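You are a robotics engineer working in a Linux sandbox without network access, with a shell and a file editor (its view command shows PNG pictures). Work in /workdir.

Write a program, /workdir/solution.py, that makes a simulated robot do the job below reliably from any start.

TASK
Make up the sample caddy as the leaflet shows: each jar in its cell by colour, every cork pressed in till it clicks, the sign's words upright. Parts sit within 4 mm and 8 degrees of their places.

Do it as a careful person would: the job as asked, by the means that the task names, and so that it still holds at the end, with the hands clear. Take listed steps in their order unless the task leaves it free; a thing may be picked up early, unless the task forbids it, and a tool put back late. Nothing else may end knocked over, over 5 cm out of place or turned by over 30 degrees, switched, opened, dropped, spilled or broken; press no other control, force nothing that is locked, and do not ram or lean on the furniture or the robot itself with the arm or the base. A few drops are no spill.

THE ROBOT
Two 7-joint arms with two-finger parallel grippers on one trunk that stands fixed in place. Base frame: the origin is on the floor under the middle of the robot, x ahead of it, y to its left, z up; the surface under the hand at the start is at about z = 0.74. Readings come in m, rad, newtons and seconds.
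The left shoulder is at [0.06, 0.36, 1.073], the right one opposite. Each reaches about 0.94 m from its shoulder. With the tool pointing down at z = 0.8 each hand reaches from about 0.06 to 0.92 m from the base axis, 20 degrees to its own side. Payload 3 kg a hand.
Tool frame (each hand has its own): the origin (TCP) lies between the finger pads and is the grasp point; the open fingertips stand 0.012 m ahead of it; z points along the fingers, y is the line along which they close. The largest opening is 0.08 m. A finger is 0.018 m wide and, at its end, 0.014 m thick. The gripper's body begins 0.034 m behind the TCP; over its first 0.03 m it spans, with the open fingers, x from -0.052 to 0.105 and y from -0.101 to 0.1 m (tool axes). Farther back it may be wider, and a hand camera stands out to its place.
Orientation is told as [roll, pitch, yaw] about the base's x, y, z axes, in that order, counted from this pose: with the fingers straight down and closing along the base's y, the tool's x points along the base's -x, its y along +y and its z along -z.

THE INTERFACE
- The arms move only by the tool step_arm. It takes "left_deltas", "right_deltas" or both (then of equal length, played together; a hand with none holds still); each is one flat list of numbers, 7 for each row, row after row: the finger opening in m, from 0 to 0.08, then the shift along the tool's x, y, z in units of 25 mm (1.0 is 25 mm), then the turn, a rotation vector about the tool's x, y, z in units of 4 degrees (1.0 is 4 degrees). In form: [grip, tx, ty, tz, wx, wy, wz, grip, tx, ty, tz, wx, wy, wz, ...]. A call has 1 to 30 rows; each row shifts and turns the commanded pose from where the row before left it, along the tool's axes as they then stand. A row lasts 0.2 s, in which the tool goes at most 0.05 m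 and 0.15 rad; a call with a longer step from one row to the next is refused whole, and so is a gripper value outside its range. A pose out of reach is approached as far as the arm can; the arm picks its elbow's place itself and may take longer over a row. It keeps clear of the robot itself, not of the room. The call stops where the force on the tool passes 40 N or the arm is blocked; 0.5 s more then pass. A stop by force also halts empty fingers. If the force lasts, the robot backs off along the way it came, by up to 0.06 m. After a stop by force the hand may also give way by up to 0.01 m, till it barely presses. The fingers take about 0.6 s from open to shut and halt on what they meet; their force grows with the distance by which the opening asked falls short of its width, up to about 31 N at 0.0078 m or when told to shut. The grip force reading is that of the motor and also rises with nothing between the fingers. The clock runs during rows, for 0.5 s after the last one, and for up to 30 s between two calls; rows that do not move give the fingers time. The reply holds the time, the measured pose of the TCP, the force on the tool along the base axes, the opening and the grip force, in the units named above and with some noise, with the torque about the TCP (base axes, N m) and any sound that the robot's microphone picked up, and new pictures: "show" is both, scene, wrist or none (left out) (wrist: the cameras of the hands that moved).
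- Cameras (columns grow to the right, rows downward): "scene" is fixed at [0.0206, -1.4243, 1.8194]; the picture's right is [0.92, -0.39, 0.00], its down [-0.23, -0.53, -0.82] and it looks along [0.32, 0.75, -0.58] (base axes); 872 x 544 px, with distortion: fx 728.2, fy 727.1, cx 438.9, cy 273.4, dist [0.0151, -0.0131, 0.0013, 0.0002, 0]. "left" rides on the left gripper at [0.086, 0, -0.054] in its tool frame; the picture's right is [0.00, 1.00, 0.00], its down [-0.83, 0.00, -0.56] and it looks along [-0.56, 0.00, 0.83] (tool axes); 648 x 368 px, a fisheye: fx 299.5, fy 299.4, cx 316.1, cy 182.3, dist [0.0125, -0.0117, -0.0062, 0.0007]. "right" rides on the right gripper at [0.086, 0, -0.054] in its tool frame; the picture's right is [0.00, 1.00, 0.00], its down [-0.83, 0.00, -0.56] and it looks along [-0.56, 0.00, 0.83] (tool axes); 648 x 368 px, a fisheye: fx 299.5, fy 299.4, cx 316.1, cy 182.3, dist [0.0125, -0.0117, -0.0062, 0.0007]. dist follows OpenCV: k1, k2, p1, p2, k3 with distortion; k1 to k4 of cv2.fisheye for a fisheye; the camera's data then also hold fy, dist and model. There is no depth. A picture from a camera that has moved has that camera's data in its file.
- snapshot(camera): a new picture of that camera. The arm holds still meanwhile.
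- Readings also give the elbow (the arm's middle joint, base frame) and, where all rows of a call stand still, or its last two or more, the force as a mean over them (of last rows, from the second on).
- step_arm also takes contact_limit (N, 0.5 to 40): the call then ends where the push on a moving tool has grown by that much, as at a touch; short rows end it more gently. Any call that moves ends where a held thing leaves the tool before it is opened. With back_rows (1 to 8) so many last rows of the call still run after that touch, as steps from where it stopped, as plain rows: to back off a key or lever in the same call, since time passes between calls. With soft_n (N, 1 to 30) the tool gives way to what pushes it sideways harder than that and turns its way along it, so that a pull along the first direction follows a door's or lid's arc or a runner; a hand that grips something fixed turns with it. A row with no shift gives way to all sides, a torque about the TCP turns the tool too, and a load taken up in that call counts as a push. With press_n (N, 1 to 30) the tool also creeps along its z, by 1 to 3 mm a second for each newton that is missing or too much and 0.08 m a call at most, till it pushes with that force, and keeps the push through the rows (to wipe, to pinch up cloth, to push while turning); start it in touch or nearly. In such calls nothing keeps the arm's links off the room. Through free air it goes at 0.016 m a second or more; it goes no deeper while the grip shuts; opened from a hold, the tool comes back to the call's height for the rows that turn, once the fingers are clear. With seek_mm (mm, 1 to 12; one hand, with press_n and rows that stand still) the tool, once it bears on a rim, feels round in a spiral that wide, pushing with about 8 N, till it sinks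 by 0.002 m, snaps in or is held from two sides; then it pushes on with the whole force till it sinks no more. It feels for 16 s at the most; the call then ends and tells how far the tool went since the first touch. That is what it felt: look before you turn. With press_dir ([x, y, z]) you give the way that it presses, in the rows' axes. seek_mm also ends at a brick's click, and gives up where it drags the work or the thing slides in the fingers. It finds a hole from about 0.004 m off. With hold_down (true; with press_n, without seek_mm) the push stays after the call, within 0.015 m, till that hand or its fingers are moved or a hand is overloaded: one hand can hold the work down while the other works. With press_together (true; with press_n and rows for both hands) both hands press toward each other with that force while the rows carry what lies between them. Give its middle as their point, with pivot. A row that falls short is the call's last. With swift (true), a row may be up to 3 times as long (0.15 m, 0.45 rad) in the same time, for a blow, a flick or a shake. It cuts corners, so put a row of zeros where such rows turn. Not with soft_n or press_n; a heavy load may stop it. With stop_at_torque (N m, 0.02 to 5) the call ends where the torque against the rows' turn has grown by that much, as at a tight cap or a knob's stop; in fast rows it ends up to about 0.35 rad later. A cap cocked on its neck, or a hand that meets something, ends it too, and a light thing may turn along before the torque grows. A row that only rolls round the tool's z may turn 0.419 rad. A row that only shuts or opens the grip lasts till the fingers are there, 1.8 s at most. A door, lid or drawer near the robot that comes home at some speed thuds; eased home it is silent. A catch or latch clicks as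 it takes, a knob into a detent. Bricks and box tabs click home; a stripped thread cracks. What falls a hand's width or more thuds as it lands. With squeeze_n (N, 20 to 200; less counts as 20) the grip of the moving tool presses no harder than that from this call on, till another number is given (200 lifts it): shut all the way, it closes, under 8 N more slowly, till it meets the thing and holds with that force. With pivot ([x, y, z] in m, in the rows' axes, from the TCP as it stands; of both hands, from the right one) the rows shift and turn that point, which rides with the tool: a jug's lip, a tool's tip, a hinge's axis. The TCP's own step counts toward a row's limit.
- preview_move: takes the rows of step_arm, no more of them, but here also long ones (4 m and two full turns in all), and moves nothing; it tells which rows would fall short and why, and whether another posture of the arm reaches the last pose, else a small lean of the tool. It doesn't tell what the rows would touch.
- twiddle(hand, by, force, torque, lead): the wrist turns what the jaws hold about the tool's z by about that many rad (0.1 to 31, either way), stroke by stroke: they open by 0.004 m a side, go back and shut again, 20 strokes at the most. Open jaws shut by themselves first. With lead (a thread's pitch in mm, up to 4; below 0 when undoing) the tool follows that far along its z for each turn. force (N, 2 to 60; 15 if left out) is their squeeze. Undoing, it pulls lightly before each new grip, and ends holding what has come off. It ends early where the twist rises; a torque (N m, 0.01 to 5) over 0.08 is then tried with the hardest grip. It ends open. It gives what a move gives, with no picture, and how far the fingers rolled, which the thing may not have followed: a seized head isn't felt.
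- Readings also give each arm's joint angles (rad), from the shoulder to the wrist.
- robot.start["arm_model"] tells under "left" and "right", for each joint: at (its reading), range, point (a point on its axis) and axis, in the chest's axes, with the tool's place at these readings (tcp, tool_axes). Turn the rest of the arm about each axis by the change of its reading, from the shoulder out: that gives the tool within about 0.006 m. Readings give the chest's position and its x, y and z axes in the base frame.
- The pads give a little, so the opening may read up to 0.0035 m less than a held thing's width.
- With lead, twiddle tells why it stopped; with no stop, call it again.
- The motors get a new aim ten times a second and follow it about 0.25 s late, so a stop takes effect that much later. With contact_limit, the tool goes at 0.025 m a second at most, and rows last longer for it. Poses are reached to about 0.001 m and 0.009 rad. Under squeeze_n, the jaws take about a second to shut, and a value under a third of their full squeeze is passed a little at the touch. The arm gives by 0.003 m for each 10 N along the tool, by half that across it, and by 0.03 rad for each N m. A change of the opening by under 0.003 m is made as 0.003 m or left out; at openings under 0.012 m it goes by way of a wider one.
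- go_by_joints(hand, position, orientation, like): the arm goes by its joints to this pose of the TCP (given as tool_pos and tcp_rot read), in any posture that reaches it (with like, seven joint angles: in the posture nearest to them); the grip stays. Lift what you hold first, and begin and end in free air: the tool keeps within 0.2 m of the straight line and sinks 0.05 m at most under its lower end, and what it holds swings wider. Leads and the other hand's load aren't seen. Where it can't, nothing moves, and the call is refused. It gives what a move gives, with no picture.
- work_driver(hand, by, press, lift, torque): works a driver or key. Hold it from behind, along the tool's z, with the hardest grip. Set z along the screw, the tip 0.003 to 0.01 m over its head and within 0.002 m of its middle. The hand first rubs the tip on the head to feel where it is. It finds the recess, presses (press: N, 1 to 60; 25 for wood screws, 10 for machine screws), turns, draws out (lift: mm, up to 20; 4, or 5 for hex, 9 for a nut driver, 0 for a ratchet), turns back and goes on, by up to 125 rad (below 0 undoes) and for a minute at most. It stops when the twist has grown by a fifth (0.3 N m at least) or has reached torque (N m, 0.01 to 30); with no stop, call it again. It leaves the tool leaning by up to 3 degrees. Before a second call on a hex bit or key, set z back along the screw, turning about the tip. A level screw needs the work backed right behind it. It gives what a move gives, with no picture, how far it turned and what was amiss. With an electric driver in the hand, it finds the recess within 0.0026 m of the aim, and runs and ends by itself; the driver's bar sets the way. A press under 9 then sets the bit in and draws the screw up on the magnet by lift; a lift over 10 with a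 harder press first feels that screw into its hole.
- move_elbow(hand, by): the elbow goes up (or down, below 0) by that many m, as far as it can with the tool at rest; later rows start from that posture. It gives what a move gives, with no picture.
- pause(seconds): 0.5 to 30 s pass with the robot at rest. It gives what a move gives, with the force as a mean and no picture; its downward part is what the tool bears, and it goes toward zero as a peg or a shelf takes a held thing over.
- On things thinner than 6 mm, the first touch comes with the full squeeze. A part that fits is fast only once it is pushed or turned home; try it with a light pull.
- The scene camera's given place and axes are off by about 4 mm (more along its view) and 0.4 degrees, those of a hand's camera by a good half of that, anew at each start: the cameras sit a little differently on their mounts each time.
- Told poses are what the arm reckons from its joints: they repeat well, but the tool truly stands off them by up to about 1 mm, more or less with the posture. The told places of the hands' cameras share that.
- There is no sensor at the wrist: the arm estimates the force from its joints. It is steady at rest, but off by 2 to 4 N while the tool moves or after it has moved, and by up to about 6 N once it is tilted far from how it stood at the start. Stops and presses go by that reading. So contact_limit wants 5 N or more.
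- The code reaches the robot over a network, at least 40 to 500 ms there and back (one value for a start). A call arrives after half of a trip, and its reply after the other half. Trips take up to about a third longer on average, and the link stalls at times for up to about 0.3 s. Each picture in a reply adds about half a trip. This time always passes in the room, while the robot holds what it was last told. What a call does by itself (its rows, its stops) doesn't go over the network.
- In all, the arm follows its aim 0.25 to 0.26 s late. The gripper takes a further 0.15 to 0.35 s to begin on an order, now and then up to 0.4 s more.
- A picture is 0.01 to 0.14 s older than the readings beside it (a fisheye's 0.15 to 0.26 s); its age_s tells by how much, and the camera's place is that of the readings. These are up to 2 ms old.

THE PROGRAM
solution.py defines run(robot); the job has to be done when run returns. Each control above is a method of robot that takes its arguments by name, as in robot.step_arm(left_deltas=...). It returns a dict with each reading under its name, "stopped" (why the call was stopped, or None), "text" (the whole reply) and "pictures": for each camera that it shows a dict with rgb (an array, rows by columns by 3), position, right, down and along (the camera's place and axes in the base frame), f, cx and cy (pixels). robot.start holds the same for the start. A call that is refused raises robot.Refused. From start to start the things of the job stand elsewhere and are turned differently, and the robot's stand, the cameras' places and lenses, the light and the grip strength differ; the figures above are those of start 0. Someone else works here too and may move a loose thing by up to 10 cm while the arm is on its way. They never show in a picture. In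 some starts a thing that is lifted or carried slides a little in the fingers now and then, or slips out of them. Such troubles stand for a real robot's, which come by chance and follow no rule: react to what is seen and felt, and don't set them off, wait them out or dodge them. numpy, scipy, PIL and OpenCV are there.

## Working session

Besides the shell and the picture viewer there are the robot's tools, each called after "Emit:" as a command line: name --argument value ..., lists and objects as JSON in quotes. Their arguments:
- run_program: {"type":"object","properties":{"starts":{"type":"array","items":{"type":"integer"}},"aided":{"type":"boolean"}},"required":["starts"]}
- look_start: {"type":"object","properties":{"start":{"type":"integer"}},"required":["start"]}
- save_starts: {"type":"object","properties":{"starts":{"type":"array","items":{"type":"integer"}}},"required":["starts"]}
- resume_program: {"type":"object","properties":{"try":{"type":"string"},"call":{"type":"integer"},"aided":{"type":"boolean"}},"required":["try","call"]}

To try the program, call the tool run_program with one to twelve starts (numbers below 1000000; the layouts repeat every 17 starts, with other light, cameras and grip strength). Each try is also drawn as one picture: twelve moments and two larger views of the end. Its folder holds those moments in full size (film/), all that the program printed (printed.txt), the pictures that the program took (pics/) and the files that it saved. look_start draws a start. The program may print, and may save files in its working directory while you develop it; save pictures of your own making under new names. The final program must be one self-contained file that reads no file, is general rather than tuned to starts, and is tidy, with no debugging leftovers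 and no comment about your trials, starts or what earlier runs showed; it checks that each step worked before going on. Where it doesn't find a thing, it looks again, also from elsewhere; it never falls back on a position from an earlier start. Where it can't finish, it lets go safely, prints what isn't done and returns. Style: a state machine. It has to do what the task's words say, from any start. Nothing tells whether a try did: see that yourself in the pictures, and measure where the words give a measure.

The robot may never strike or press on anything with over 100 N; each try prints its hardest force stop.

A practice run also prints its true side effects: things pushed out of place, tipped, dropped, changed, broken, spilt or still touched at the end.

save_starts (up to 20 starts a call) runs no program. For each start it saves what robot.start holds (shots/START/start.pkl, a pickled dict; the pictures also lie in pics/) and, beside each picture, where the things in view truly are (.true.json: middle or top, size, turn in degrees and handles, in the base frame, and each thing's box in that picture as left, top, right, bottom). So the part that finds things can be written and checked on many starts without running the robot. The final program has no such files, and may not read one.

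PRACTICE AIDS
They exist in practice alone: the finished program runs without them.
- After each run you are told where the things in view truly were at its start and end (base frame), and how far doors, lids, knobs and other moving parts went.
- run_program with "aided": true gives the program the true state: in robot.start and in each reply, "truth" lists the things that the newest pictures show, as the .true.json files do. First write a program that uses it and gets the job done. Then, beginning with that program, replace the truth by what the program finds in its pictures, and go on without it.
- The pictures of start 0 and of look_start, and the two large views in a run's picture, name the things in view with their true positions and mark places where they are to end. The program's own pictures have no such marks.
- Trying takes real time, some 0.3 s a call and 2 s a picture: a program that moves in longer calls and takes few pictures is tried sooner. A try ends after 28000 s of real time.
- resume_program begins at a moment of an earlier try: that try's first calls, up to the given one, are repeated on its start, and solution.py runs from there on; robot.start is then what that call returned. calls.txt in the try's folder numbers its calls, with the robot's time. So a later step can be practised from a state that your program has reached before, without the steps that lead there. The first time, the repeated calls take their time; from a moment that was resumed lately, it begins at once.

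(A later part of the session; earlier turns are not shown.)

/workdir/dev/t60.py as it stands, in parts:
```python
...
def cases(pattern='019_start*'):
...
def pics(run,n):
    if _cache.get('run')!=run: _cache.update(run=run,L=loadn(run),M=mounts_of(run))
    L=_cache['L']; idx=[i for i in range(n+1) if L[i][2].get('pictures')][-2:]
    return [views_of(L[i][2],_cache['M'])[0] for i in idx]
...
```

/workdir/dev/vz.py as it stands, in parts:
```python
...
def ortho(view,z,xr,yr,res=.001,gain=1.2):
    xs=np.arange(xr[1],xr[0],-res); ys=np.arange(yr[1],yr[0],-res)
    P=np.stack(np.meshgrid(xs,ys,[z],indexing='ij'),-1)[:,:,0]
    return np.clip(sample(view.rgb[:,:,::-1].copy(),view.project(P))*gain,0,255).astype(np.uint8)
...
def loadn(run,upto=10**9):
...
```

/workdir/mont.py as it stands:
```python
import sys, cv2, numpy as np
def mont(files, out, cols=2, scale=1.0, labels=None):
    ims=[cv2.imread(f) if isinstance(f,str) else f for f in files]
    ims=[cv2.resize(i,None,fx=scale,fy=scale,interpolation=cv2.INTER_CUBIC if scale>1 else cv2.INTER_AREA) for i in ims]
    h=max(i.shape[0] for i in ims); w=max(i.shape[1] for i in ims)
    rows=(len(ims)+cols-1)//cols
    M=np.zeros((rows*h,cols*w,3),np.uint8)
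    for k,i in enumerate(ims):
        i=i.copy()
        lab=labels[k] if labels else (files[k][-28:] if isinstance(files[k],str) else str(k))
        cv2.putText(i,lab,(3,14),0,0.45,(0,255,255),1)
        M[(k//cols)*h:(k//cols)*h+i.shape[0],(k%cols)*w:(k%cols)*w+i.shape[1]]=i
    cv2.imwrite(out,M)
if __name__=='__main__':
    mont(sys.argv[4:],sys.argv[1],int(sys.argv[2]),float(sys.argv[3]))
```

```bash
cd /workdir; cat dev/drop.py dev/fresh.py /tmp/x2.py /tmp/x3.py dev/hook.py dev/rec.py dev/t60.py dev/resume.sh; cp /tmp/x2.py /tmp/x3.py dev/; ls runs | tail -30
```

```text
# ---- dev: forced drops.  _DROPS: {part name: rows of free flight after the grip at which it falls}
_DROPS={}; _flown=collections.Counter()
_play0=Rig.play
def _let_fall(rig,arm,way):
    log('  FORCED DROP',arm.load.name,len(way))
    rows=arm.rows(way)
    for k in range(max(0,len(way)-2),len(way)): rows[7*k]=0.012
    thing=arm.load; del _DROPS[thing.name]
    rig.call(rig.robot.step_arm,{arm:way},**{arm.side+'_deltas':rows})
    _play0(rig,{arm:[arm.aim]})
def _play_drop(rig,ways,look=False,**o):
    for arm,way in ways.items():
        if arm.load and arm.load.name in _DROPS and not o and len(way)>3:
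            left=_DROPS[arm.load.name]-_flown[arm.load.name]; _flown[arm.load.name]+=len(way)
            if left<=len(way): _let_fall(rig,arm,way[:min(30,max(1,left))])
    return _play0(rig,ways,look,**o)
Rig.play=_play_drop
def _rng(robot): return np.random.default_rng(int(abs(robot.start['left_tool_pos'][0]*1e4+robot.start['pictures']['left']['f']*1e3)))
# ---- dev: a Job for resume_program experiments, built from a recorded start, with the truth for a scene
import re
def _fresh(robot,run,upto=4):
    _LOG[0]=open('log.txt','w'); now=robot.start
    with open('/workdir/runs/'+run+'/log.pkl','rb') as f: first=unpack(pickle.load(f)[2])
    rec=Rec(robot); rec.start=first; j=Job(rec); _J[0]=j; j.rig.reply=now
    side=None
    for l in open('/workdir/runs/'+run+'/log.txt'):
        m=re.search(r'play (\w) ',l)
        if m: side={'l':j.left,'r':j.right}[m.group(1)]
        m=re.search(r'mount \[(.*?)\] \[(.*?)\]',l)
        if m: side.mount=frame(np.array(m.group(1).split(),float)/1000,rotation(np.radians(np.array(m.group(2).split(),float))))
    for arm in j.rig.arms: arm.aim=arm.pose
    j.scene.area=(.24,1,-.6,.7); j.scene.room=[(room_shape(j.scene.area),np.eye(4))]
    return j
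def _tr(j,key,near=None):
    tr=[t for t in j.rig.reply.get('truth',[]) if key in t['name']]
    if not tr: return None
    t=min(tr,key=lambda t:0 if near is None else np.linalg.norm(np.subtract(t['centre'],near)))
    return t['centre'],t['tilt'],t['yaw'],t['foot_top_z']
def _true_near(j,key,spot):
    tr=[t for t in j.rig.reply.get('truth',[]) if key in t['name'] and t['tilt']>3 and t['centre'][2]<.88]
    return min(tr,key=lambda t:np.linalg.norm(np.subtract(t['centre'],spot))) if tr else None
def _inspect(j,part,key):
    j.resume=State.CHOOSE; j.recover()
    spot=np.r_[part.centre[:2],TABLE+.02]; arm=j.idle_arm(spot); j.make_room(arm); arm.opening=.08
    j.look_about(arm,spot); n=j.rig.robot.n
    t=_true_near(j,key,spot); log('DATA',part.name,'wide',n-1,n,'spot',_f(spot,3),t)
    if t:
        j.look_about(arm,np.array(t['centre']),.17); log('DATA',part.name,'close',j.rig.robot.n,_true_near(j,key,t['centre']))
def run(robot):
    _LOG[0]=open('log.txt','w'); j=Job(Rec(robot)); _J[0]=j; s=j.scene; rng=_rng(robot)
    try:
        j.survey(); j.bring_caddy(); j.calibrate(); j.fetch_rack(); j.lift_sign()
        if rng.random()<.5:
            _DROPS['sign']=int(rng.integers(2,9))
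            try: j.free(j.right)
            except Trouble: _inspect(j,s.sign,'sign')
            order=[s.spoon]
        else: order=[s.dividers[0],s.dividers[int(rng.integers(1,3))],s.spoon]
        for part in order:
            j.part=part
            try:
                j.take(); _DROPS[part.name]=int(rng.integers(2,7) if rng.random()<.7 else rng.integers(7,14)); j.insert()
            except Trouble:
                _inspect(j,part,part.name.split()[-1] if part is s.spoon else ' '.join(part.name.split()[-2:]))
        if j.left.load:
            _DROPS['sign']=0
            try: _let_fall(j.rig,j.left,[j.left.aim])
            except Trouble: _inspect(j,s.sign,'sign')
    except Exception: log(traceback.format_exc()); print('EXC',traceback.format_exc().splitlines()[-1][:200])
def run(robot):
    j=_fresh(robot,'019_start120'); arm=j.right; near=(.657,-.107,.749)
    def T(tag): log('  TRUE',tag,_tr(j,'short',near))
    h=.04; ground=BOARD
    # pinch
    P=shift(.657,-.107,BOARD)@turn(Z,-96)@shift(.03,0,0)
    g=P@shift(0,0,FINGERTIPS)@turn(Z,180)@turn(Y,180)
    arm.opening=.046
    arm.go(moved(arm.aim,.05*Z),moved(g,.1*Z),moved(g,.012*Z),look=True); T('start')
    arm.creep(moved(g,-.003*Z),5,.004); log('touch %.1f'%((origin(arm.pose)-origin(g))[2]*1000))
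    arm.go(placed(arm.aim,origin(arm.pose)+.0002*Z))
    arm.jaws(0); T('pinched'); low=arm.aim
    arm.go(moved(low,.04*Z),look=True); T('lifted'); arm.go(low); arm.jaws(.046); T('down'); arm.go(moved(low,.03*Z))
    S=shift(.692,-.112,ground)@turn(Z,90)
    def tool(back,up,rho,opening):
        R=S@shift(0,back,up)@turn(X,-rho)@turn(Z,180)@turn(Y,180)
        side=np.sign(R[:3,1]@S[:3,1])
        return R@shift(0,-side*opening/2,-FINGERTIPS)
    o=.024; arm.opening=o; rho=6.5
    arm.go(tool(.068,.02,rho,o))
    arm.creep(tool(.068,-.003,rho,o),5,.004); zt=origin(arm.pose)[2]-origin(tool(.068,0,rho,o))[2]; log('touch at inner corner height %.1f'%(zt*1000))
    up=zt-.0006
    arm.go(tool(.068,up+.002,rho,o)); arm.steer(tool(.068,up,rho,o)); off=inverse(tool(.068,up,rho,o))@arm.aim
    for back in (.045,.0385):
        arm.go(tool(back,up,rho,o)@off,step=.003); T(back)
    r=.0375
    for th in (5,10,20,35,50,65,80,90,97):
        a=math.radians(th); rr=np.interp(th,(0,35,80),(rho,rho,-15))
        arm.go(tool(r*math.cos(a)+.0015*math.sin(a),up+r*math.sin(a),rr,o)@off,step=.003,look=th in (35,80)); T(th)
        if th==20 and _tr(j,'short',near)[1]>88: break
    arm.go(moved(arm.aim,.004*Z),step=.002,look=True); T('released')
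    arm.go(moved(arm.aim,.1*Z))
    # drag the sign
    arm=j.left
    def T(tag): log('  TRUE',tag,_tr(j,'sign'))
    g=tool_pose((.39,.388,TABLE+.003+FINGERTIPS),-60); arm.opening=.06
    arm.go(moved(g,.1*Z),moved(g,.012*Z),look=True); T('start')
    arm.creep(moved(g,-.003*Z),5,.004); log('touch %.1f'%((origin(arm.pose)-origin(g))[2]*1000))
    to=turn(Z,-30)@placed(arm.aim,(0,0,0)); to=placed(to,origin(arm.aim)+(.05,-.03,0))
    j.rig.play({arm:[arm.aim]*2+arm.way([arm.aim,to],.008,.05)},press_n=8); T('dragged')
    arm.go(moved(arm.aim,.08*Z),look=True); T('left')
# ---- dev hook (appended to the program while developing)
import sys, os, time, traceback
sys.path.insert(0,'/workdir/dev')
from rec import Rec
_RESUME=None; _LOG=[None]; _T0=time.process_time(); _J=[None]
def log(*a):
    j=_J[0]; r=j.rig.robot if j else None
    s='[%3d %5.1f c%.0f] '%(getattr(r,'n',0), j.rig.reply['time_s'] if j else 0, time.process_time()-_T0)+' '.join(str(x) for x in a)
    _LOG[0].write(s+'\n'); _LOG[0].flush()
def _f(v,n=1): return '['+' '.join('%.*f'%(n,x) for x in np.ravel(v))+']'
def _p(P): return 'None' if P is None else _f(origin(P)*1000)+' tilt %.1f yaw %.1f'%(angle(P[:3,2],Z),heading(P[:,0]))
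def _true(thing):
    j=_J[0]; key={'caddy':'caddy','jar':'jar','cork':'cork','spoon':'spoon','sign':'sign','divider':'divider'}
    k=[v for kk,v in key.items() if kk in thing.name.split(' of ')[0]]
    tr=[t for t in j.rig.reply.get('truth',[]) if k and k[0] in t['name']]
    if not tr: return ''
    t=min(tr,key=lambda t:np.linalg.norm(thing.centre-t['centre'])); d=(thing.centre-t['centre'])*1000
    return ' | vs truth %s tilt %s yaw %s'%(_f(d),t['tilt'],t['yaw']) if np.linalg.norm(d)<40 else ''
def _wrap(owner,name,after=None,before=None):
    f=getattr(owner,name) if not isinstance(owner,dict) else owner[name]
    def g(*a,**k):
        c=before(*a,**k) if before else None
        r=f(*a,**k)
        if after: after(r,c,*a,**k)
        return r
    if isinstance(owner,dict): owner[name]=g
    else: setattr(owner,name,g)
def _play(r,c,rig,ways,look=False,**o):
    t=rig.reply; ex=[l for l in t['text'].split('\n') if not l.startswith(('time_s','left_','right_','chest','left joints','right joints','pictures','stops so far'))]
    for arm,w in ways.items():
        log('  play',arm.side[0],len(w),'L' if look else '',{k:v for k,v in o.items() if k!='press_dir'} or '',_f(origin(arm.pose)*1000),'err',_f((origin(arm.pose)-origin(arm.aim))*1000),_f(np.degrees(rotation_vector(arm.pose[:3,:3]@arm.aim[:3,:3].T)),2),'w %.1f'%(arm.width*1000),'F',t[arm.side+'_ft_force'],'j3 %.1f'%arm.joints[2],_true(arm.load) if arm.load else '')
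    ex=[l[:110].replace('the force on the tool changed by as much as was asked;','TOUCH').split(' the commanded pose')[0] for l in ex if l]
    if ex: log('    TEXT',ex)
_wrap(Rig,'play',_play)
_wrap(globals(),'settle',lambda r,c,shape,pose,*a,**k: log('    settle %.2f'%r[0],_p(r[1]),'moved',_f((origin(r[1])-origin(pose))*1000)))
_wrap(globals(),'find_round',lambda r,c,*a,**k: log('    round %.2f'%r[0],_p(r[1])))
_wrap(globals(),'fit_mount',lambda r,c,*a,**k: log('    mount',_f(origin(r[0])*1000,2),_f(np.degrees(rotation_vector(r[0][:3,:3])),2),_p(r[1])))
_wrap(globals(),'find_corks',lambda r,c,*a,**k: [log('    cork %.2f'%s,_p(P)) for s,P in r])
def _sl(r,c,j,arm,views,*a,**k):
    d=inverse(c); h=inverse(arm.pose)@r; t=Thing(arm.load.name,arm.load.shape,r); log('  see_load',len(views),t.name,'score %.2f'%match(*t.body,views,others=j.near(arm.load))[0],'slid',_f((apply(h,t.shape.centre)-apply(c,t.shape.centre))*1000),_f(np.degrees(rotation_vector((h@d)[:3,:3]))),_true(t),'| was',_true(arm.load)[11:])
_wrap(Scene,'see_load',_sl,lambda j,arm,*a,**k: arm.hold)
_wrap(Scene,'see_round',lambda r,c,j,t,*a,**k: log('  see_round',t.name,r,_p(t.pose),_true(t)))
_wrap(Job,'cramped_grip',lambda r,c,j,arm,t: log('  cramped',r and ('lean %.0f>%.0f st %.3f open %.0f ends %d'%(angle((t.pose@r[0])[:3,2],-Z),heading((t.pose@r[0])[:3,2]),arm.stretch(t.pose@r[0]),r[1]*1000,by_its_ends(r[0])))))
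_wrap(Job,'way_for_rack',lambda r,c,j,*a: log('  way_for_rack',r and _f((r[-1]-origin(j.scene.rack.pose))*1000)))
_wrap(Scene,'see_caddy',lambda r,c,j,*a,**k: log('  see_caddy',_true(j.caddy)))
_wrap(Arm,'swivel_to',lambda r,c,a,s: log('  swivel',a.side,'%.2f -> %.2f got %.2f'%(c,s,a.joints[2]),_f((origin(a.pose)-origin(a.aim))*1000)),lambda a,s:a.joints[2])
for _n in ('tamp','pass_sign','sink','watch','start_in_slot','square_up','set_down','slide_rack'):
    if hasattr(Job,_n): _wrap(Job,_n,lambda r,c,*a,_n=_n,**k: log('  <',_n,r if _n=='tamp' else ''),lambda *a,_n=_n,**k: log('  >',_n))
for _s in State:
    _n=_s.name.lower()
    if hasattr(Job,_n) and _n!='choose': _wrap(Job,_n,None,lambda j,_n=_n: log('==',_n,j.part.name if j.part else ''))
Job.TIME_LIMIT=1700
_ti=Trouble.__init__
def _tinit(s,*a): log('TROUBLE',*a); _ti(s,*a)
Trouble.__init__=_tinit
def run(robot,logfile='log.txt'):
    _LOG[0]=open(logfile,'w')
    j=Job(Rec(robot,_RESUME) if logfile=='log.txt' else robot); _J[0]=j
    try: j.run()
    except Exception:
        log(traceback.format_exc()); print('EXC',traceback.format_exc().splitlines()[-1][:200])
    log('END')
"""dev only: records replies so that a run can be replayed offline"""
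import pickle, time, cv2, numpy as np
def pack(r):
    r=dict(r)
    if r.get('pictures'):
        r['pictures']={k:{**v,'rgb':cv2.imencode('.png',np.asarray(v['rgb']),[cv2.IMWRITE_PNG_COMPRESSION,1])[1]} for k,v in r['pictures'].items()}
    return r
def unpack(r):
    r=dict(r)
    if r.get('pictures'):
        r['pictures']={k:{**v,'rgb':cv2.imdecode(v['rgb'],1)} for k,v in r['pictures'].items()}
    return r
class Rec:
    def __init__(s,robot,resume=None):
        s._old=[]; start=robot.start
        if resume:
            s._old=[l for l in load(resume[0]) if 'refused' not in l[2]][:resume[1]+1]; start=unpack(s._old[0][2])
        s._r=robot; s.start=start; s.Refused=robot.Refused; s._f=open('log.pkl','wb'); s.n=0; s.last=start; s.diverged=[]
        pickle.dump(('start',{},pack(start),time.time()),s._f); s._f.flush()
    def __getattr__(s,name):
        f=getattr(s._r,name)
        def call(**kw):
            if s.n+1<len(s._old):
                s.n+=1; l=s._old[s.n]; pickle.dump(l,s._f); s._old[s.n]=None
                for k,v in kw.items():
                    if k.endswith('deltas') and (len(v)!=len(l[1].get(k,[])) or np.abs(np.subtract(v,l[1][k])).max()>.02): s.diverged.append(s.n); print('diverged',s.n) if len(s.diverged)<3 else 0
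                s.last=unpack(l[2]); return s.last
            try: r=f(**kw)
            except s.Refused as e:
                pickle.dump((name,kw,{'refused':str(e)},time.time()),s._f); s._f.flush(); raise
            s.n+=1; s.last=r
            pickle.dump((name,kw,pack(r),time.time()),s._f); s._f.flush()
            return r
        return call
def load(run):
    out=[]
    with open(run+'/log.pkl','rb') as f:
        while True:
            try: out.append(pickle.load(f))
            except EOFError: return out
exec(open('/workdir/dev/vz.py').read())
import ast
def cases(pattern='019_start*'):
    out=[]
    for d in sorted(glob.glob('/workdir/runs/'+pattern)):
        run=os.path.basename(d); wide=None
        for l in open(d+'/log.txt'):
            m=re.search(r'DATA (.*) wide (\d+) (\d+) spot \[(.*?)\] (.*)',l)
            if m:
                out.append(dict(run=run,name=m.group(1),wide=int(m.group(3)),spot=np.array(m.group(4).split(),float),truth=ast.literal_eval(m.group(5)),close=None))
            m=re.search(r'DATA (.*) close (\d+) (.*)',l)
            if m: out[-1].update(close=int(m.group(2)),truth=ast.literal_eval(m.group(3)))
    return out
_cache={}
def pics(run,n):
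    if _cache.get('run')!=run: _cache.update(run=run,L=loadn(run),M=mounts_of(run))
    L=_cache['L']; idx=[i for i in range(n+1) if L[i][2].get('pictures')][-2:]
    return [views_of(L[i][2],_cache['M'])[0] for i in idx]
if __name__=='__main__':
    ims=[]
    for c in cases():
        if sys.argv[1] in c['name'] and c['close']:
            for v in pics(c['run'],c['close']):
                u=v.project(np.array([c['truth']['centre']]))[0]
                im=cv2.getRectSubPix(np.clip(v.rgb[:,:,::-1]*1.2,0,255).astype(np.uint8),(300,230),(float(u[0]),float(max(u[1],115))))
                im=cv2.rotate(im,cv2.ROTATE_180); cv2.putText(im,c['run'][-3:]+' '+c['name'][:5],(3,15),0,.5,(0,255,255),1); ims.append(im)
    while len(ims)%6: ims.append(ims[0]*0)
    cv2.imwrite('/workdir/v/a.png',np.vstack([np.hstack(ims[i:i+6]) for i in range(0,len(ims),6)]))
#!/bin/bash
# usage: resume.sh 008_start3 38
echo "_RESUME=('/workdir/runs/$1',$2)" > /tmp/res.py; bash /workdir/dev/build.sh dev /tmp/res.py
015_start65
015_start66
016_start64
017_start13
018_start102
018_start103
018_start106
018_start107
018_start108
018_start109
018_start110
018_start112
018_start113
018_start115
018_start117
018_start118
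019_start119
019_start120
019_start121
019_start122
019_start123
019_start124
019_start126
019_start128
019_start130
019_start131
019_start133
019_start135
020_start120
021_start120
```

```bash
cd /workdir; cat dev/vz.py; for r in runs/020* runs/021*; do echo == $r; cat $r/printed.txt | cut -c1-200 | head -60; done
```

```text
import sys,glob,os,time
sys.path.insert(0,'/workdir'); sys.path.insert(0,'/workdir/dev')
os.environ['OPENBLAS_NUM_THREADS']='1'
for f in sorted(glob.glob('/workdir/src/[a-z]_*.py')): exec(compile(open(f).read(),f,'exec'))
from rec import load,unpack
from mont import mont
np.set_printoptions(precision=4,suppress=True,linewidth=160)
def tpose(r,h): return frame(r[h+'_tool_pos'],Rotation.from_euler('xyz',r[h+'_tcp_rot']).as_matrix()@np.diag([-1.,1,-1]))
GAINS={'left':np.ones(3,np.float32),'right':np.ones(3,np.float32)}
def views_of(r,mounts=None):
    r=unpack(r); bl=[(hand_shape(round(r[h+'_gripper_width']*1000)),tpose(r,h)) for h in ('left','right')]
    out=[]
    for h in ('left','right'):
        if h in (r.get('pictures') or {}):
            v=View(r['pictures'][h],np.eye(4) if mounts is None else mounts[h],GAINS[h],bl); v.side=h; v.tool=tpose(r,h); out.append(v)
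    return out
def draw(view,things,scale=2,crop=None,gain=1.3,others=(),rot=True):
    im=cv2.resize(np.clip(view.rgb[:,:,::-1]*gain,0,255).astype(np.uint8),None,fx=scale,fy=scale,interpolation=cv2.INTER_CUBIC)
    allp=[]
    for shape,pose in things:
        px=view.edges_of(shape,pose,others)[1]; allp.append(px)
        for u in px: cv2.circle(im,tuple(int(x*16) for x in (u+.5)*scale-.5),12,(255,255,0),-1,16,4)
    if crop:
        c=view.project(apply(things[0][1],things[0][0].centre)[None])[0]
        w,h=crop if isinstance(crop,tuple) else (crop,crop)
        im=cv2.getRectSubPix(im,(int(w*scale),int(h*scale)),tuple(float(x) for x in np.round(c*scale)))
    return cv2.rotate(im,cv2.ROTATE_180) if rot else im
def truths(L,i=None):
    out={}
    for l in (L[:5] if i is None else [L[i]]):
        for t in l[2].get('truth',[]):
            if not any(n==t['name'] and np.linalg.norm(np.subtract(c,t['centre']))<.01 for n,c in out): out[(t['name'],tuple(t['centre']))]=t
    return list(out.values())
def ortho(view,z,xr,yr,res=.001,gain=1.2):
    xs=np.arange(xr[1],xr[0],-res); ys=np.arange(yr[1],yr[0],-res)
    P=np.stack(np.meshgrid(xs,ys,[z],indexing='ij'),-1)[:,:,0]
    return np.clip(sample(view.rgb[:,:,::-1].copy(),view.project(P))*gain,0,255).astype(np.uint8)
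import pickle
def loadn(run,upto=10**9):
    out=[]
    with open('/workdir/runs/'+run+'/log.pkl','rb') as f:
        while len(out)<=upto:
            try: l=pickle.load(f)
            except EOFError: break
            if 'refused' not in l[2]: out.append(l)
    for h in GAINS: GAINS[h]=white_balance(unpack(out[0][2])['pictures'][h])
    return out
import re
def mounts_of(run):
    """mounts from the log (order of calibration read from the preceding play line)"""
    L=open('/workdir/runs/'+run+'/log.txt').read().split('\n'); M={}; side=None
    for l in L:
        m=re.search(r'play (\w) ',l)
        if m: side={'l':'left','r':'right'}[m.group(1)]
        m=re.search(r'mount \[(.*?)\] \[(.*?)\]',l)
        if m: M[side]=frame(np.array(m.group(1).split(),float)/1000,rotation(np.radians(np.array(m.group(2).split(),float))))
    return M
== runs/020_start120
== runs/021_start120
```

```bash
cd /workdir; cut -c1-210 runs/021_start120/log.txt | head -70; ls runs/021_start120 runs/021_start120/pics | head -40; grep DATA runs/019_start120/log.txt | cut -c1-400
```

```text
[  1 266.4 c0]   play r 16 L  [654.2 -136.1 772.3] err [0.3 0.7 0.3] [-0.00 0.00 0.11] w 46.0 F [2.8, 1.6, 2.4] j3 0.2 
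[  1 266.4 c0]   TRUE start ([0.657, -0.107, 0.749], 90, -96.0, [0.748, 0.751])
[  2 267.8 c0]   play r 4  {'contact_limit': 5} [653.9 -136.7 772.3] err [0.0 0.1 0.3] [0.01 0.11 -0.00] w 46.1 F [3.0, 0.0, 0.9] j3 0.2 
[  2 267.8 c0]     TEXT ['stopped in row 2 (right hand): TOUCH']
[  2 267.8 c0] touch 12.3
[  3 268.7 c0]   play r 1   [653.7 -136.4 772.3] err [-0.2 0.3 -0.2] [0.02 0.17 -0.12] w 46.0 F [2.5, -0.5, 1.0] j3 0.2 
[  4 270.1 c0]   play r 1   [653.5 -136.2 772.3] err [-0.4 0.5 -0.2] [0.02 0.17 -0.00] w 0.0 F [2.2, 0.3, 0.0] j3 0.2 
[  4 270.1 c0]   TRUE pinched ([0.657, -0.107, 0.749], 90, -96.0, [0.748, 0.751])
[  5 271.8 c0]   play r 2 L  [654.1 -136.3 812.4] err [0.2 0.4 -0.1] [0.02 0.17 -0.00] w 0.0 F [1.7, 0.3, -0.7] j3 0.2 
[  5 271.8 c0]   TRUE lifted ([0.657, -0.107, 0.749], 90, -96.0, [0.748, 0.751])
[  6 272.9 c0]   play r 2   [653.7 -136.2 772.7] err [-0.2 0.5 0.2] [0.02 0.17 -0.00] w 0.0 F [3.1, 1.0, -0.2] j3 0.2 
[  7 274.3 c0]   play r 1   [653.6 -136.3 772.6] err [-0.3 0.4 0.1] [0.02 0.17 -0.00] w 45.5 F [3.1, 1.0, -0.5] j3 0.2 
[  7 274.3 c0]   TRUE down ([0.657, -0.107, 0.749], 90, -96.0, [0.748, 0.751])
[  8 275.2 c0]   play r 1   [653.6 -136.6 801.8] err [-0.3 0.1 -0.7] [0.02 0.17 -0.00] w 45.5 F [1.7, -0.1, -0.1] j3 0.2 
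[  9 280.9 c0]   play r 25   [634.4 -112.0 781.6] err [-0.2 0.0 0.3] [0.00 0.43 -0.13] w 23.5 F [0.3, 1.3, -0.2] j3 -0.4 
[ 10 283.1 c0]   play r 6  {'contact_limit': 5} [635.0 -111.5 763.0] err [0.4 0.5 -0.1] [-0.00 0.43 0.10] w 23.5 F [3.5, 0.9, 0.5] j3 -0.4 
[ 10 283.1 c0]     TEXT ['stopped in row 6 (right hand): TOUCH']
[ 10 283.1 c0] touch at inner corner height 1.7
[ 11 284.0 c0]   play r 1   [635.1 -111.1 763.9] err [0.5 0.9 -0.5] [-0.00 0.43 0.10] w 23.5 F [2.7, 0.5, -0.2] j3 -0.4 
[ 12 284.9 c0]   play r 1   [634.8 -112.0 763.2] err [0.8 0.9 0.3] [-0.12 0.34 0.21] w 23.5 F [1.9, 0.6, 1.7] j3 -0.4 
[ 13 287.1 c0]   play r 8   [657.2 -112.1 763.0] err [0.2 0.8 0.1] [-0.12 0.34 0.21] w 23.5 F [1.6, 0.2, -1.1] j3 -0.4 
[ 13 287.1 c0]   TRUE 0.045 ([0.667, -0.107, 0.749], 90, -90.0, [0.748, 0.751])
[ 14 288.5 c0]   play r 3   [662.5 -112.2 763.1] err [-1.0 0.7 0.2] [-0.12 0.51 0.21] w 24.0 F [-2.4, -0.4, 0.8] j3 -0.4 
[ 14 288.5 c0]   TRUE 0.0385 ([0.672, -0.107, 0.749], 90, -90.0, [0.748, 0.751])
[ 15 289.6 c0]   play r 2   [664.4 -112.2 765.8] err [-0.1 0.7 -0.4] [-0.17 0.51 0.21] w 23.9 F [-1.0, -0.5, -2.4] j3 -0.4 
[ 15 289.6 c0]   TRUE 5 ([0.674, -0.107, 0.75], 87, -90.0, [0.748, 0.753])
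[ 16 290.7 c0]   play r 2   [665.5 -112.7 769.0] err [0.7 0.2 -0.4] [-0.06 0.34 0.21] w 23.5 F [2.0, 0.2, -2.3] j3 -0.4 
[ 16 290.7 c0]   TRUE 10 ([0.674, -0.107, 0.749], 90, -90.0, [0.748, 0.751])
[ 17 292.0 c0]   play r 3   [666.7 -112.4 775.8] err [0.4 0.5 0.1] [-0.06 0.34 0.21] w 23.5 F [0.8, -0.2, -2.1] j3 -0.4 
[ 17 292.0 c0]   TRUE 20 ([0.674, -0.107, 0.749], 90, -90.0, [0.748, 0.751])
[ 18 293.9 c0]   play r 3 L  [666.8 -112.4 779.2] err [0.5 0.5 -0.5] [-0.06 0.34 0.21] w 23.5 F [1.6, -0.5, -2.1] j3 -0.4 
[ 18 293.9 c0]   TRUE released ([0.674, -0.107, 0.749], 90, -90.0, [0.748, 0.751])
[ 19 295.4 c0]   play r 3   [666.8 -112.2 879.4] err [0.5 0.7 -0.3] [-0.06 0.34 0.21] w 23.5 F [2.8, -0.2, -0.4] j3 -0.5 
[ 20 299.7 c0]   play l 15 L  [390.0 388.4 767.3] err [0.0 0.4 0.3] [0.00 0.00 0.01] w 59.8 F [-0.5, 0.4, 0.7] j3 -0.0 
[ 20 299.7 c0]   TRUE start ([0.39, 0.388, 0.741], 90, -60.0, [0.74, 0.743])
[ 21 301.6 c0]   play l 4  {'contact_limit': 5} [390.2 387.6 755.4] err [0.2 -0.4 0.0] [0.00 0.00 0.01] w 59.8 F [3.1, 1.0, 1.0] j3 0.0 
[ 21 301.6 c0]     TEXT ['stopped in row 4 (left hand): TOUCH']
[ 21 301.6 c0] touch 0.4
[ 22 304.9 c0]   play l 13  {'press_n': 8} [440.2 359.5 755.3] err [0.2 1.5 -0.1] [0.23 0.00 0.22] w 59.8 F [-0.7, 3.8, 6.0] j3 -0.1 
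[ 22 304.9 c0]   TRUE dragged ([0.44, 0.36, 0.741], 90, -90.0, [0.74, 0.743])
[ 23 306.6 c0]   play l 2 L  [440.1 358.3 832.2] err [0.0 0.0 0.0] [0.23 0.00 0.10] w 59.8 F [2.0, -0.4, 0.4] j3 -0.2 
[ 23 306.6 c0]   TRUE left ([0.44, 0.359, 0.741], 90, -90.0, [0.74, 0.743])
runs/021_start120:
calls.txt
film
film.png
log.pkl
log.txt
pics
printed.txt
solution.py

runs/021_start120/pics:
113_left.json
113_left.png
114_right.json
114_right.png
118_right.json
118_right.png
133_right.json
133_right.png
135_left.json
135_left.png
139_left.json
139_left.png
[ 47 150.0 c15] DATA long divider wide 46 47 spot [0.501 -0.008 0.760] {'name': 'long divider', 'centre': [0.489, -0.019, 0.741], 'size': [0.151, 0.003, 0.04], 'yaw': -89.0, 'tilt': 90, 'foot_top_z': [0.74, 0.743]}
[ 49 158.6 c15] DATA long divider close 49 {'name': 'long divider', 'centre': [0.489, -0.019, 0.741], 'size': [0.151, 0.003, 0.04], 'yaw': -89.0, 'tilt': 90, 'foot_top_z': [0.74, 0.743]}
[ 60 190.2 c16] DATA first short divider wide 59 60 spot [0.653 -0.093 0.760] {'name': 'short divider', 'centre': [0.657, -0.107, 0.749], 'size': [0.102, 0.003, 0.04], 'yaw': -96.0, 'tilt': 90, 'foot_top_z': [0.748, 0.751]}
[ 62 198.7 c16] DATA first short divider close 62 {'name': 'short divider', 'centre': [0.657, -0.107, 0.749], 'size': [0.102, 0.003, 0.04], 'yaw': -96.0, 'tilt': 90, 'foot_top_z': [0.748, 0.751]}
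[ 73 230.9 c17] DATA spoon wide 72 73 spot [0.424 -0.081 0.760] {'name': 'sample spoon', 'centre': [0.398, -0.128, 0.745], 'size': [0.025, 0.01, 0.109], 'yaw': -79.0, 'tilt': 90, 'foot_top_z': [0.739, 0.751]}
[ 75 239.5 c17] DATA spoon close 75 {'name': 'sample spoon', 'centre': [0.398, -0.128, 0.745], 'size': [0.025, 0.01, 0.109], 'yaw': -79.0, 'tilt': 90, 'foot_top_z': [0.739, 0.751]}
[ 81 255.5 c17] DATA sign wide 80 81 spot [0.472 0.369 0.760] {'name': 'header sign', 'centre': [0.39, 0.388, 0.741], 'size': [0.13, 0.003, 0.115], 'yaw': -60.0, 'tilt': 90, 'foot_top_z': [0.74, 0.743]}
[ 83 261.8 c17] DATA sign close 83 {'name': 'header sign', 'centre': [0.39, 0.388, 0.741], 'size': [0.13, 0.003, 0.115], 'yaw': -60.0, 'tilt': 90, 'foot_top_z': [0.74, 0.743]}
```

```bash
cd /workdir; grep -E "mount|see_caddy" runs/019_start120/log.txt | cut -c1-200 | tail -4; python3 - <<'E'
exec(open('/workdir/dev/t60.py').read().split("if __name__")[0])
for c in cases():
    t=c['truth']
    print(c['run'][-3:],c['name'][:12],c['wide'],c['close'],c['spot'][:2],t and (t['centre'],t['tilt'],t['yaw'],t['foot_top_z']))
L=loadn('019_start120')
for t in L[83][2]['truth']+L[75][2]['truth']: print(t['name'],t['centre'],t['yaw'],t['tilt'])
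print(L[83][2]['left_tool_pos'],L[83][2]['right_tool_pos'])
E
```

```text
[  6  34.0 c11]   see_caddy  | vs truth [3.5 -1.4 0.0] tilt 0 yaw -177.0
[ 17  64.2 c12]     mount [-0.26 1.59 -3.45] [-0.11 0.07 0.05] [400.6 16.1 740.0] tilt 0.0 yaw -90.1
[ 21  81.2 c13]     mount [0.20 0.82 -0.30] [-0.09 0.08 0.05] [400.0 18.1 740.0] tilt 0.0 yaw -90.3
120 long divider 47 49 [ 0.501 -0.008] ([0.489, -0.019, 0.741], 90, -89.0, [0.74, 0.743])
120 first short  60 62 [ 0.653 -0.093] ([0.657, -0.107, 0.749], 90, -96.0, [0.748, 0.751])
120 spoon 73 75 [ 0.424 -0.081] ([0.398, -0.128, 0.745], 90, -79.0, [0.739, 0.751])
120 sign 81 83 [0.472 0.369] ([0.39, 0.388, 0.741], 90, -60.0, [0.74, 0.743])
121 long divider 48 None [ 0.792 -0.174] None
121 second short 59 61 [ 0.719 -0.153] ([0.745, -0.172, 0.768], 4, -90.0, [0.748, 0.788])
121 spoon 72 74 [ 0.757 -0.299] ([0.845, -0.291, 0.753], 90, 68.0, [0.747, 0.759])
121 sign 80 82 [0.47  0.369] ([0.389, 0.385, 0.741], 90, -60.0, [0.74, 0.743])
122 long divider 55 57 [ 0.59  -0.069] ([0.596, -0.076, 0.759], 90, -96.0, [0.748, 0.77])
122 first short  68 70 [ 0.557 -0.066] ([0.561, -0.09, 0.758], 93, -124.0, [0.747, 0.769])
122 spoon 81 83 [ 0.655 -0.237] ([0.647, -0.246, 0.753], 90, -118.0, [0.747, 0.76])
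122 sign 89 91 [0.47  0.368] ([0.391, 0.38, 0.741], 90, -60.0, [0.74, 0.743])
123 long divider 57 59 [ 0.625 -0.085] ([0.636, -0.097, 0.749], 90, -71.0, [0.748, 0.751])
123 first short  70 72 [ 0.63 -0.12] ([0.641, -0.145, 0.752], 90, -99.0, [0.751, 0.754])
123 spoon 83 85 [ 0.689 -0.258] ([0.645, -0.251, 0.753], 90, -121.0, [0.747, 0.76])
123 sign 91 93 [0.469 0.369] ([0.392, 0.38, 0.741], 90, -60.0, [0.74, 0.743])
124 sign 32 34 [ 0.774 -0.187] ([0.739, -0.193, 0.79], 90, -90.0, [0.788, 0.791])
124 spoon 45 47 [ 0.696 -0.301] ([0.677, -0.304, 0.753], 90, -132.0, [0.747, 0.76])
126 long divider 55 57 [ 0.726 -0.224] ([0.753, -0.254, 0.765], 32, -89.0, [0.748, 0.783])
126 first short  68 70 [ 0.58  -0.143] ([0.594, -0.147, 0.746], 97, -161.0, [0.74, 0.752])
126 spoon 81 83 [ 0.728 -0.37 ] ([0.748, -0.347, 0.765], 90, 69.0, [0.758, 0.772])
126 sign 89 91 [0.472 0.368] ([0.498, 0.449, 0.741], 90, -60.0, [0.74, 0.743])
128 long divider 56 58 [ 0.486 -0.035] ([0.488, -0.053, 0.741], 90, -90.0, [0.74, 0.743])
128 second short 69 71 [ 0.746 -0.271] ([0.726, -0.27, 0.761], 90, -89.0, [0.76, 0.763])
128 spoon 82 84 [ 0.73  -0.369] ([0.682, -0.388, 0.753], 90, -106.0, [0.748, 0.759])
128 sign 90 None [0.47  0.368] None
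130 sign 39 41 [ 0.617 -0.092] ([0.573, -0.092, 0.747], 90, -93.0, [0.74, 0.754])
130 spoon 52 54 [ 0.636 -0.249] ([0.621, -0.247, 0.753], 90, -120.0, [0.747, 0.76])
131 sign 40 42 [ 0.665 -0.095] ([0.609, -0.097, 0.749], 90, -90.0, [0.748, 0.751])
131 spoon 53 55 [ 0.624 -0.213] ([0.593, -0.195, 0.753], 90, -121.0, [0.747, 0.76])
133 sign 31 33 [ 0.597 -0.045] ([0.562, -0.058, 0.749], 90, -92.0, [0.748, 0.751])
133 spoon 44 46 [ 0.665 -0.181] ([0.633, -0.162, 0.753], 90, -122.0, [0.747, 0.76])
135 sign 41 43 [ 0.767 -0.143] ([0.788, -0.163, 0.792], 40, -89.0, [0.748, 0.837])
135 spoon 54 56 [ 0.43  -0.065] ([0.401, -0.133, 0.745], 90, -59.0, [0.739, 0.752])
sample caddy [0.401, 0.017, 0.762] -90.0 0
long divider [0.489, -0.019, 0.741] -89.0 90
short divider [0.745, -0.122, 0.768] -90.0 0
short divider [0.657, -0.107, 0.749] -96.0 90
sample jar [0.642, 0.433, 0.778] -96.0 0
sample jar [0.762, 0.548, 0.778] 139.0 0
sample jar [0.563, 0.452, 0.778] 89.0 0
sample jar [0.787, 0.329, 0.778] -117.0 0
sample jar [0.696, 0.297, 0.778] 158.0 0
sample jar [0.808, 0.435, 0.778] -173.0 0
sample spoon [0.398, -0.128, 0.745] -79.0 90
header sign [0.39, 0.388, 0.741] -60.0 90
cork stopper [0.525, 0.185, 0.751] 129.0 0
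cork stopper [0.795, 0.056, 0.751] 59.0 0
cork stopper [0.656, -0.35, 0.756] 171.0 94
cork stopper [0.654, 0.041, 0.751] 127.0 0
sample caddy [0.401, 0.017, 0.762] -90.0 0
long divider [0.489, -0.019, 0.741] -89.0 90
short divider [0.745, -0.122, 0.768] -90.0 0
short divider [0.657, -0.107, 0.749] -96.0 90
sample jar [0.642, 0.433, 0.778] -96.0 0
sample jar [0.762, 0.548, 0.778] 139.0 0
sample jar [0.787, 0.329, 0.778] -117.0 0
sample jar [0.696, 0.297, 0.778] 158.0 0
sample jar [0.808, 0.435, 0.778] -173.0 0
sample spoon [0.398, -0.128, 0.745] -79.0 90
header sign [0.471, 0.37, 0.964] -60.0 30
cork stopper [0.525, 0.185, 0.751] 129.0 0
cork stopper [0.795, 0.056, 0.751] 59.0 0
cork stopper [0.656, -0.35, 0.756] 171.0 94
cork stopper [0.654, 0.041, 0.751] 127.0 0
cork stopper [0.52, 0.059, 0.751] -25.0 0
[0.4171, 0.3632, 0.8398] [0.4729, -0.4495, 1.0202]
```

```bash
cd /workdir; python3 - <<'E'
exec(open('/workdir/dev/t60.py').read().split("if __name__")[0])
ims=[]
for c in cases():
    if c['name']=='spoon' and c['run'][-3:] in('120','122','126','135'):
        t=np.array(c['truth']['centre'])
        for v in pics(c['run'],c['close']):
            ims.append(ortho(v,t[2],(t[0]-.075,t[0]+.0749),(t[1]-.075,t[1]+.0749),.0005)[:299,:299])
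cv2.imwrite('v/a.png',np.vstack([np.hstack(ims[0::2]),np.hstack(ims[1::2])]))
E
```

```text
(no output)
```

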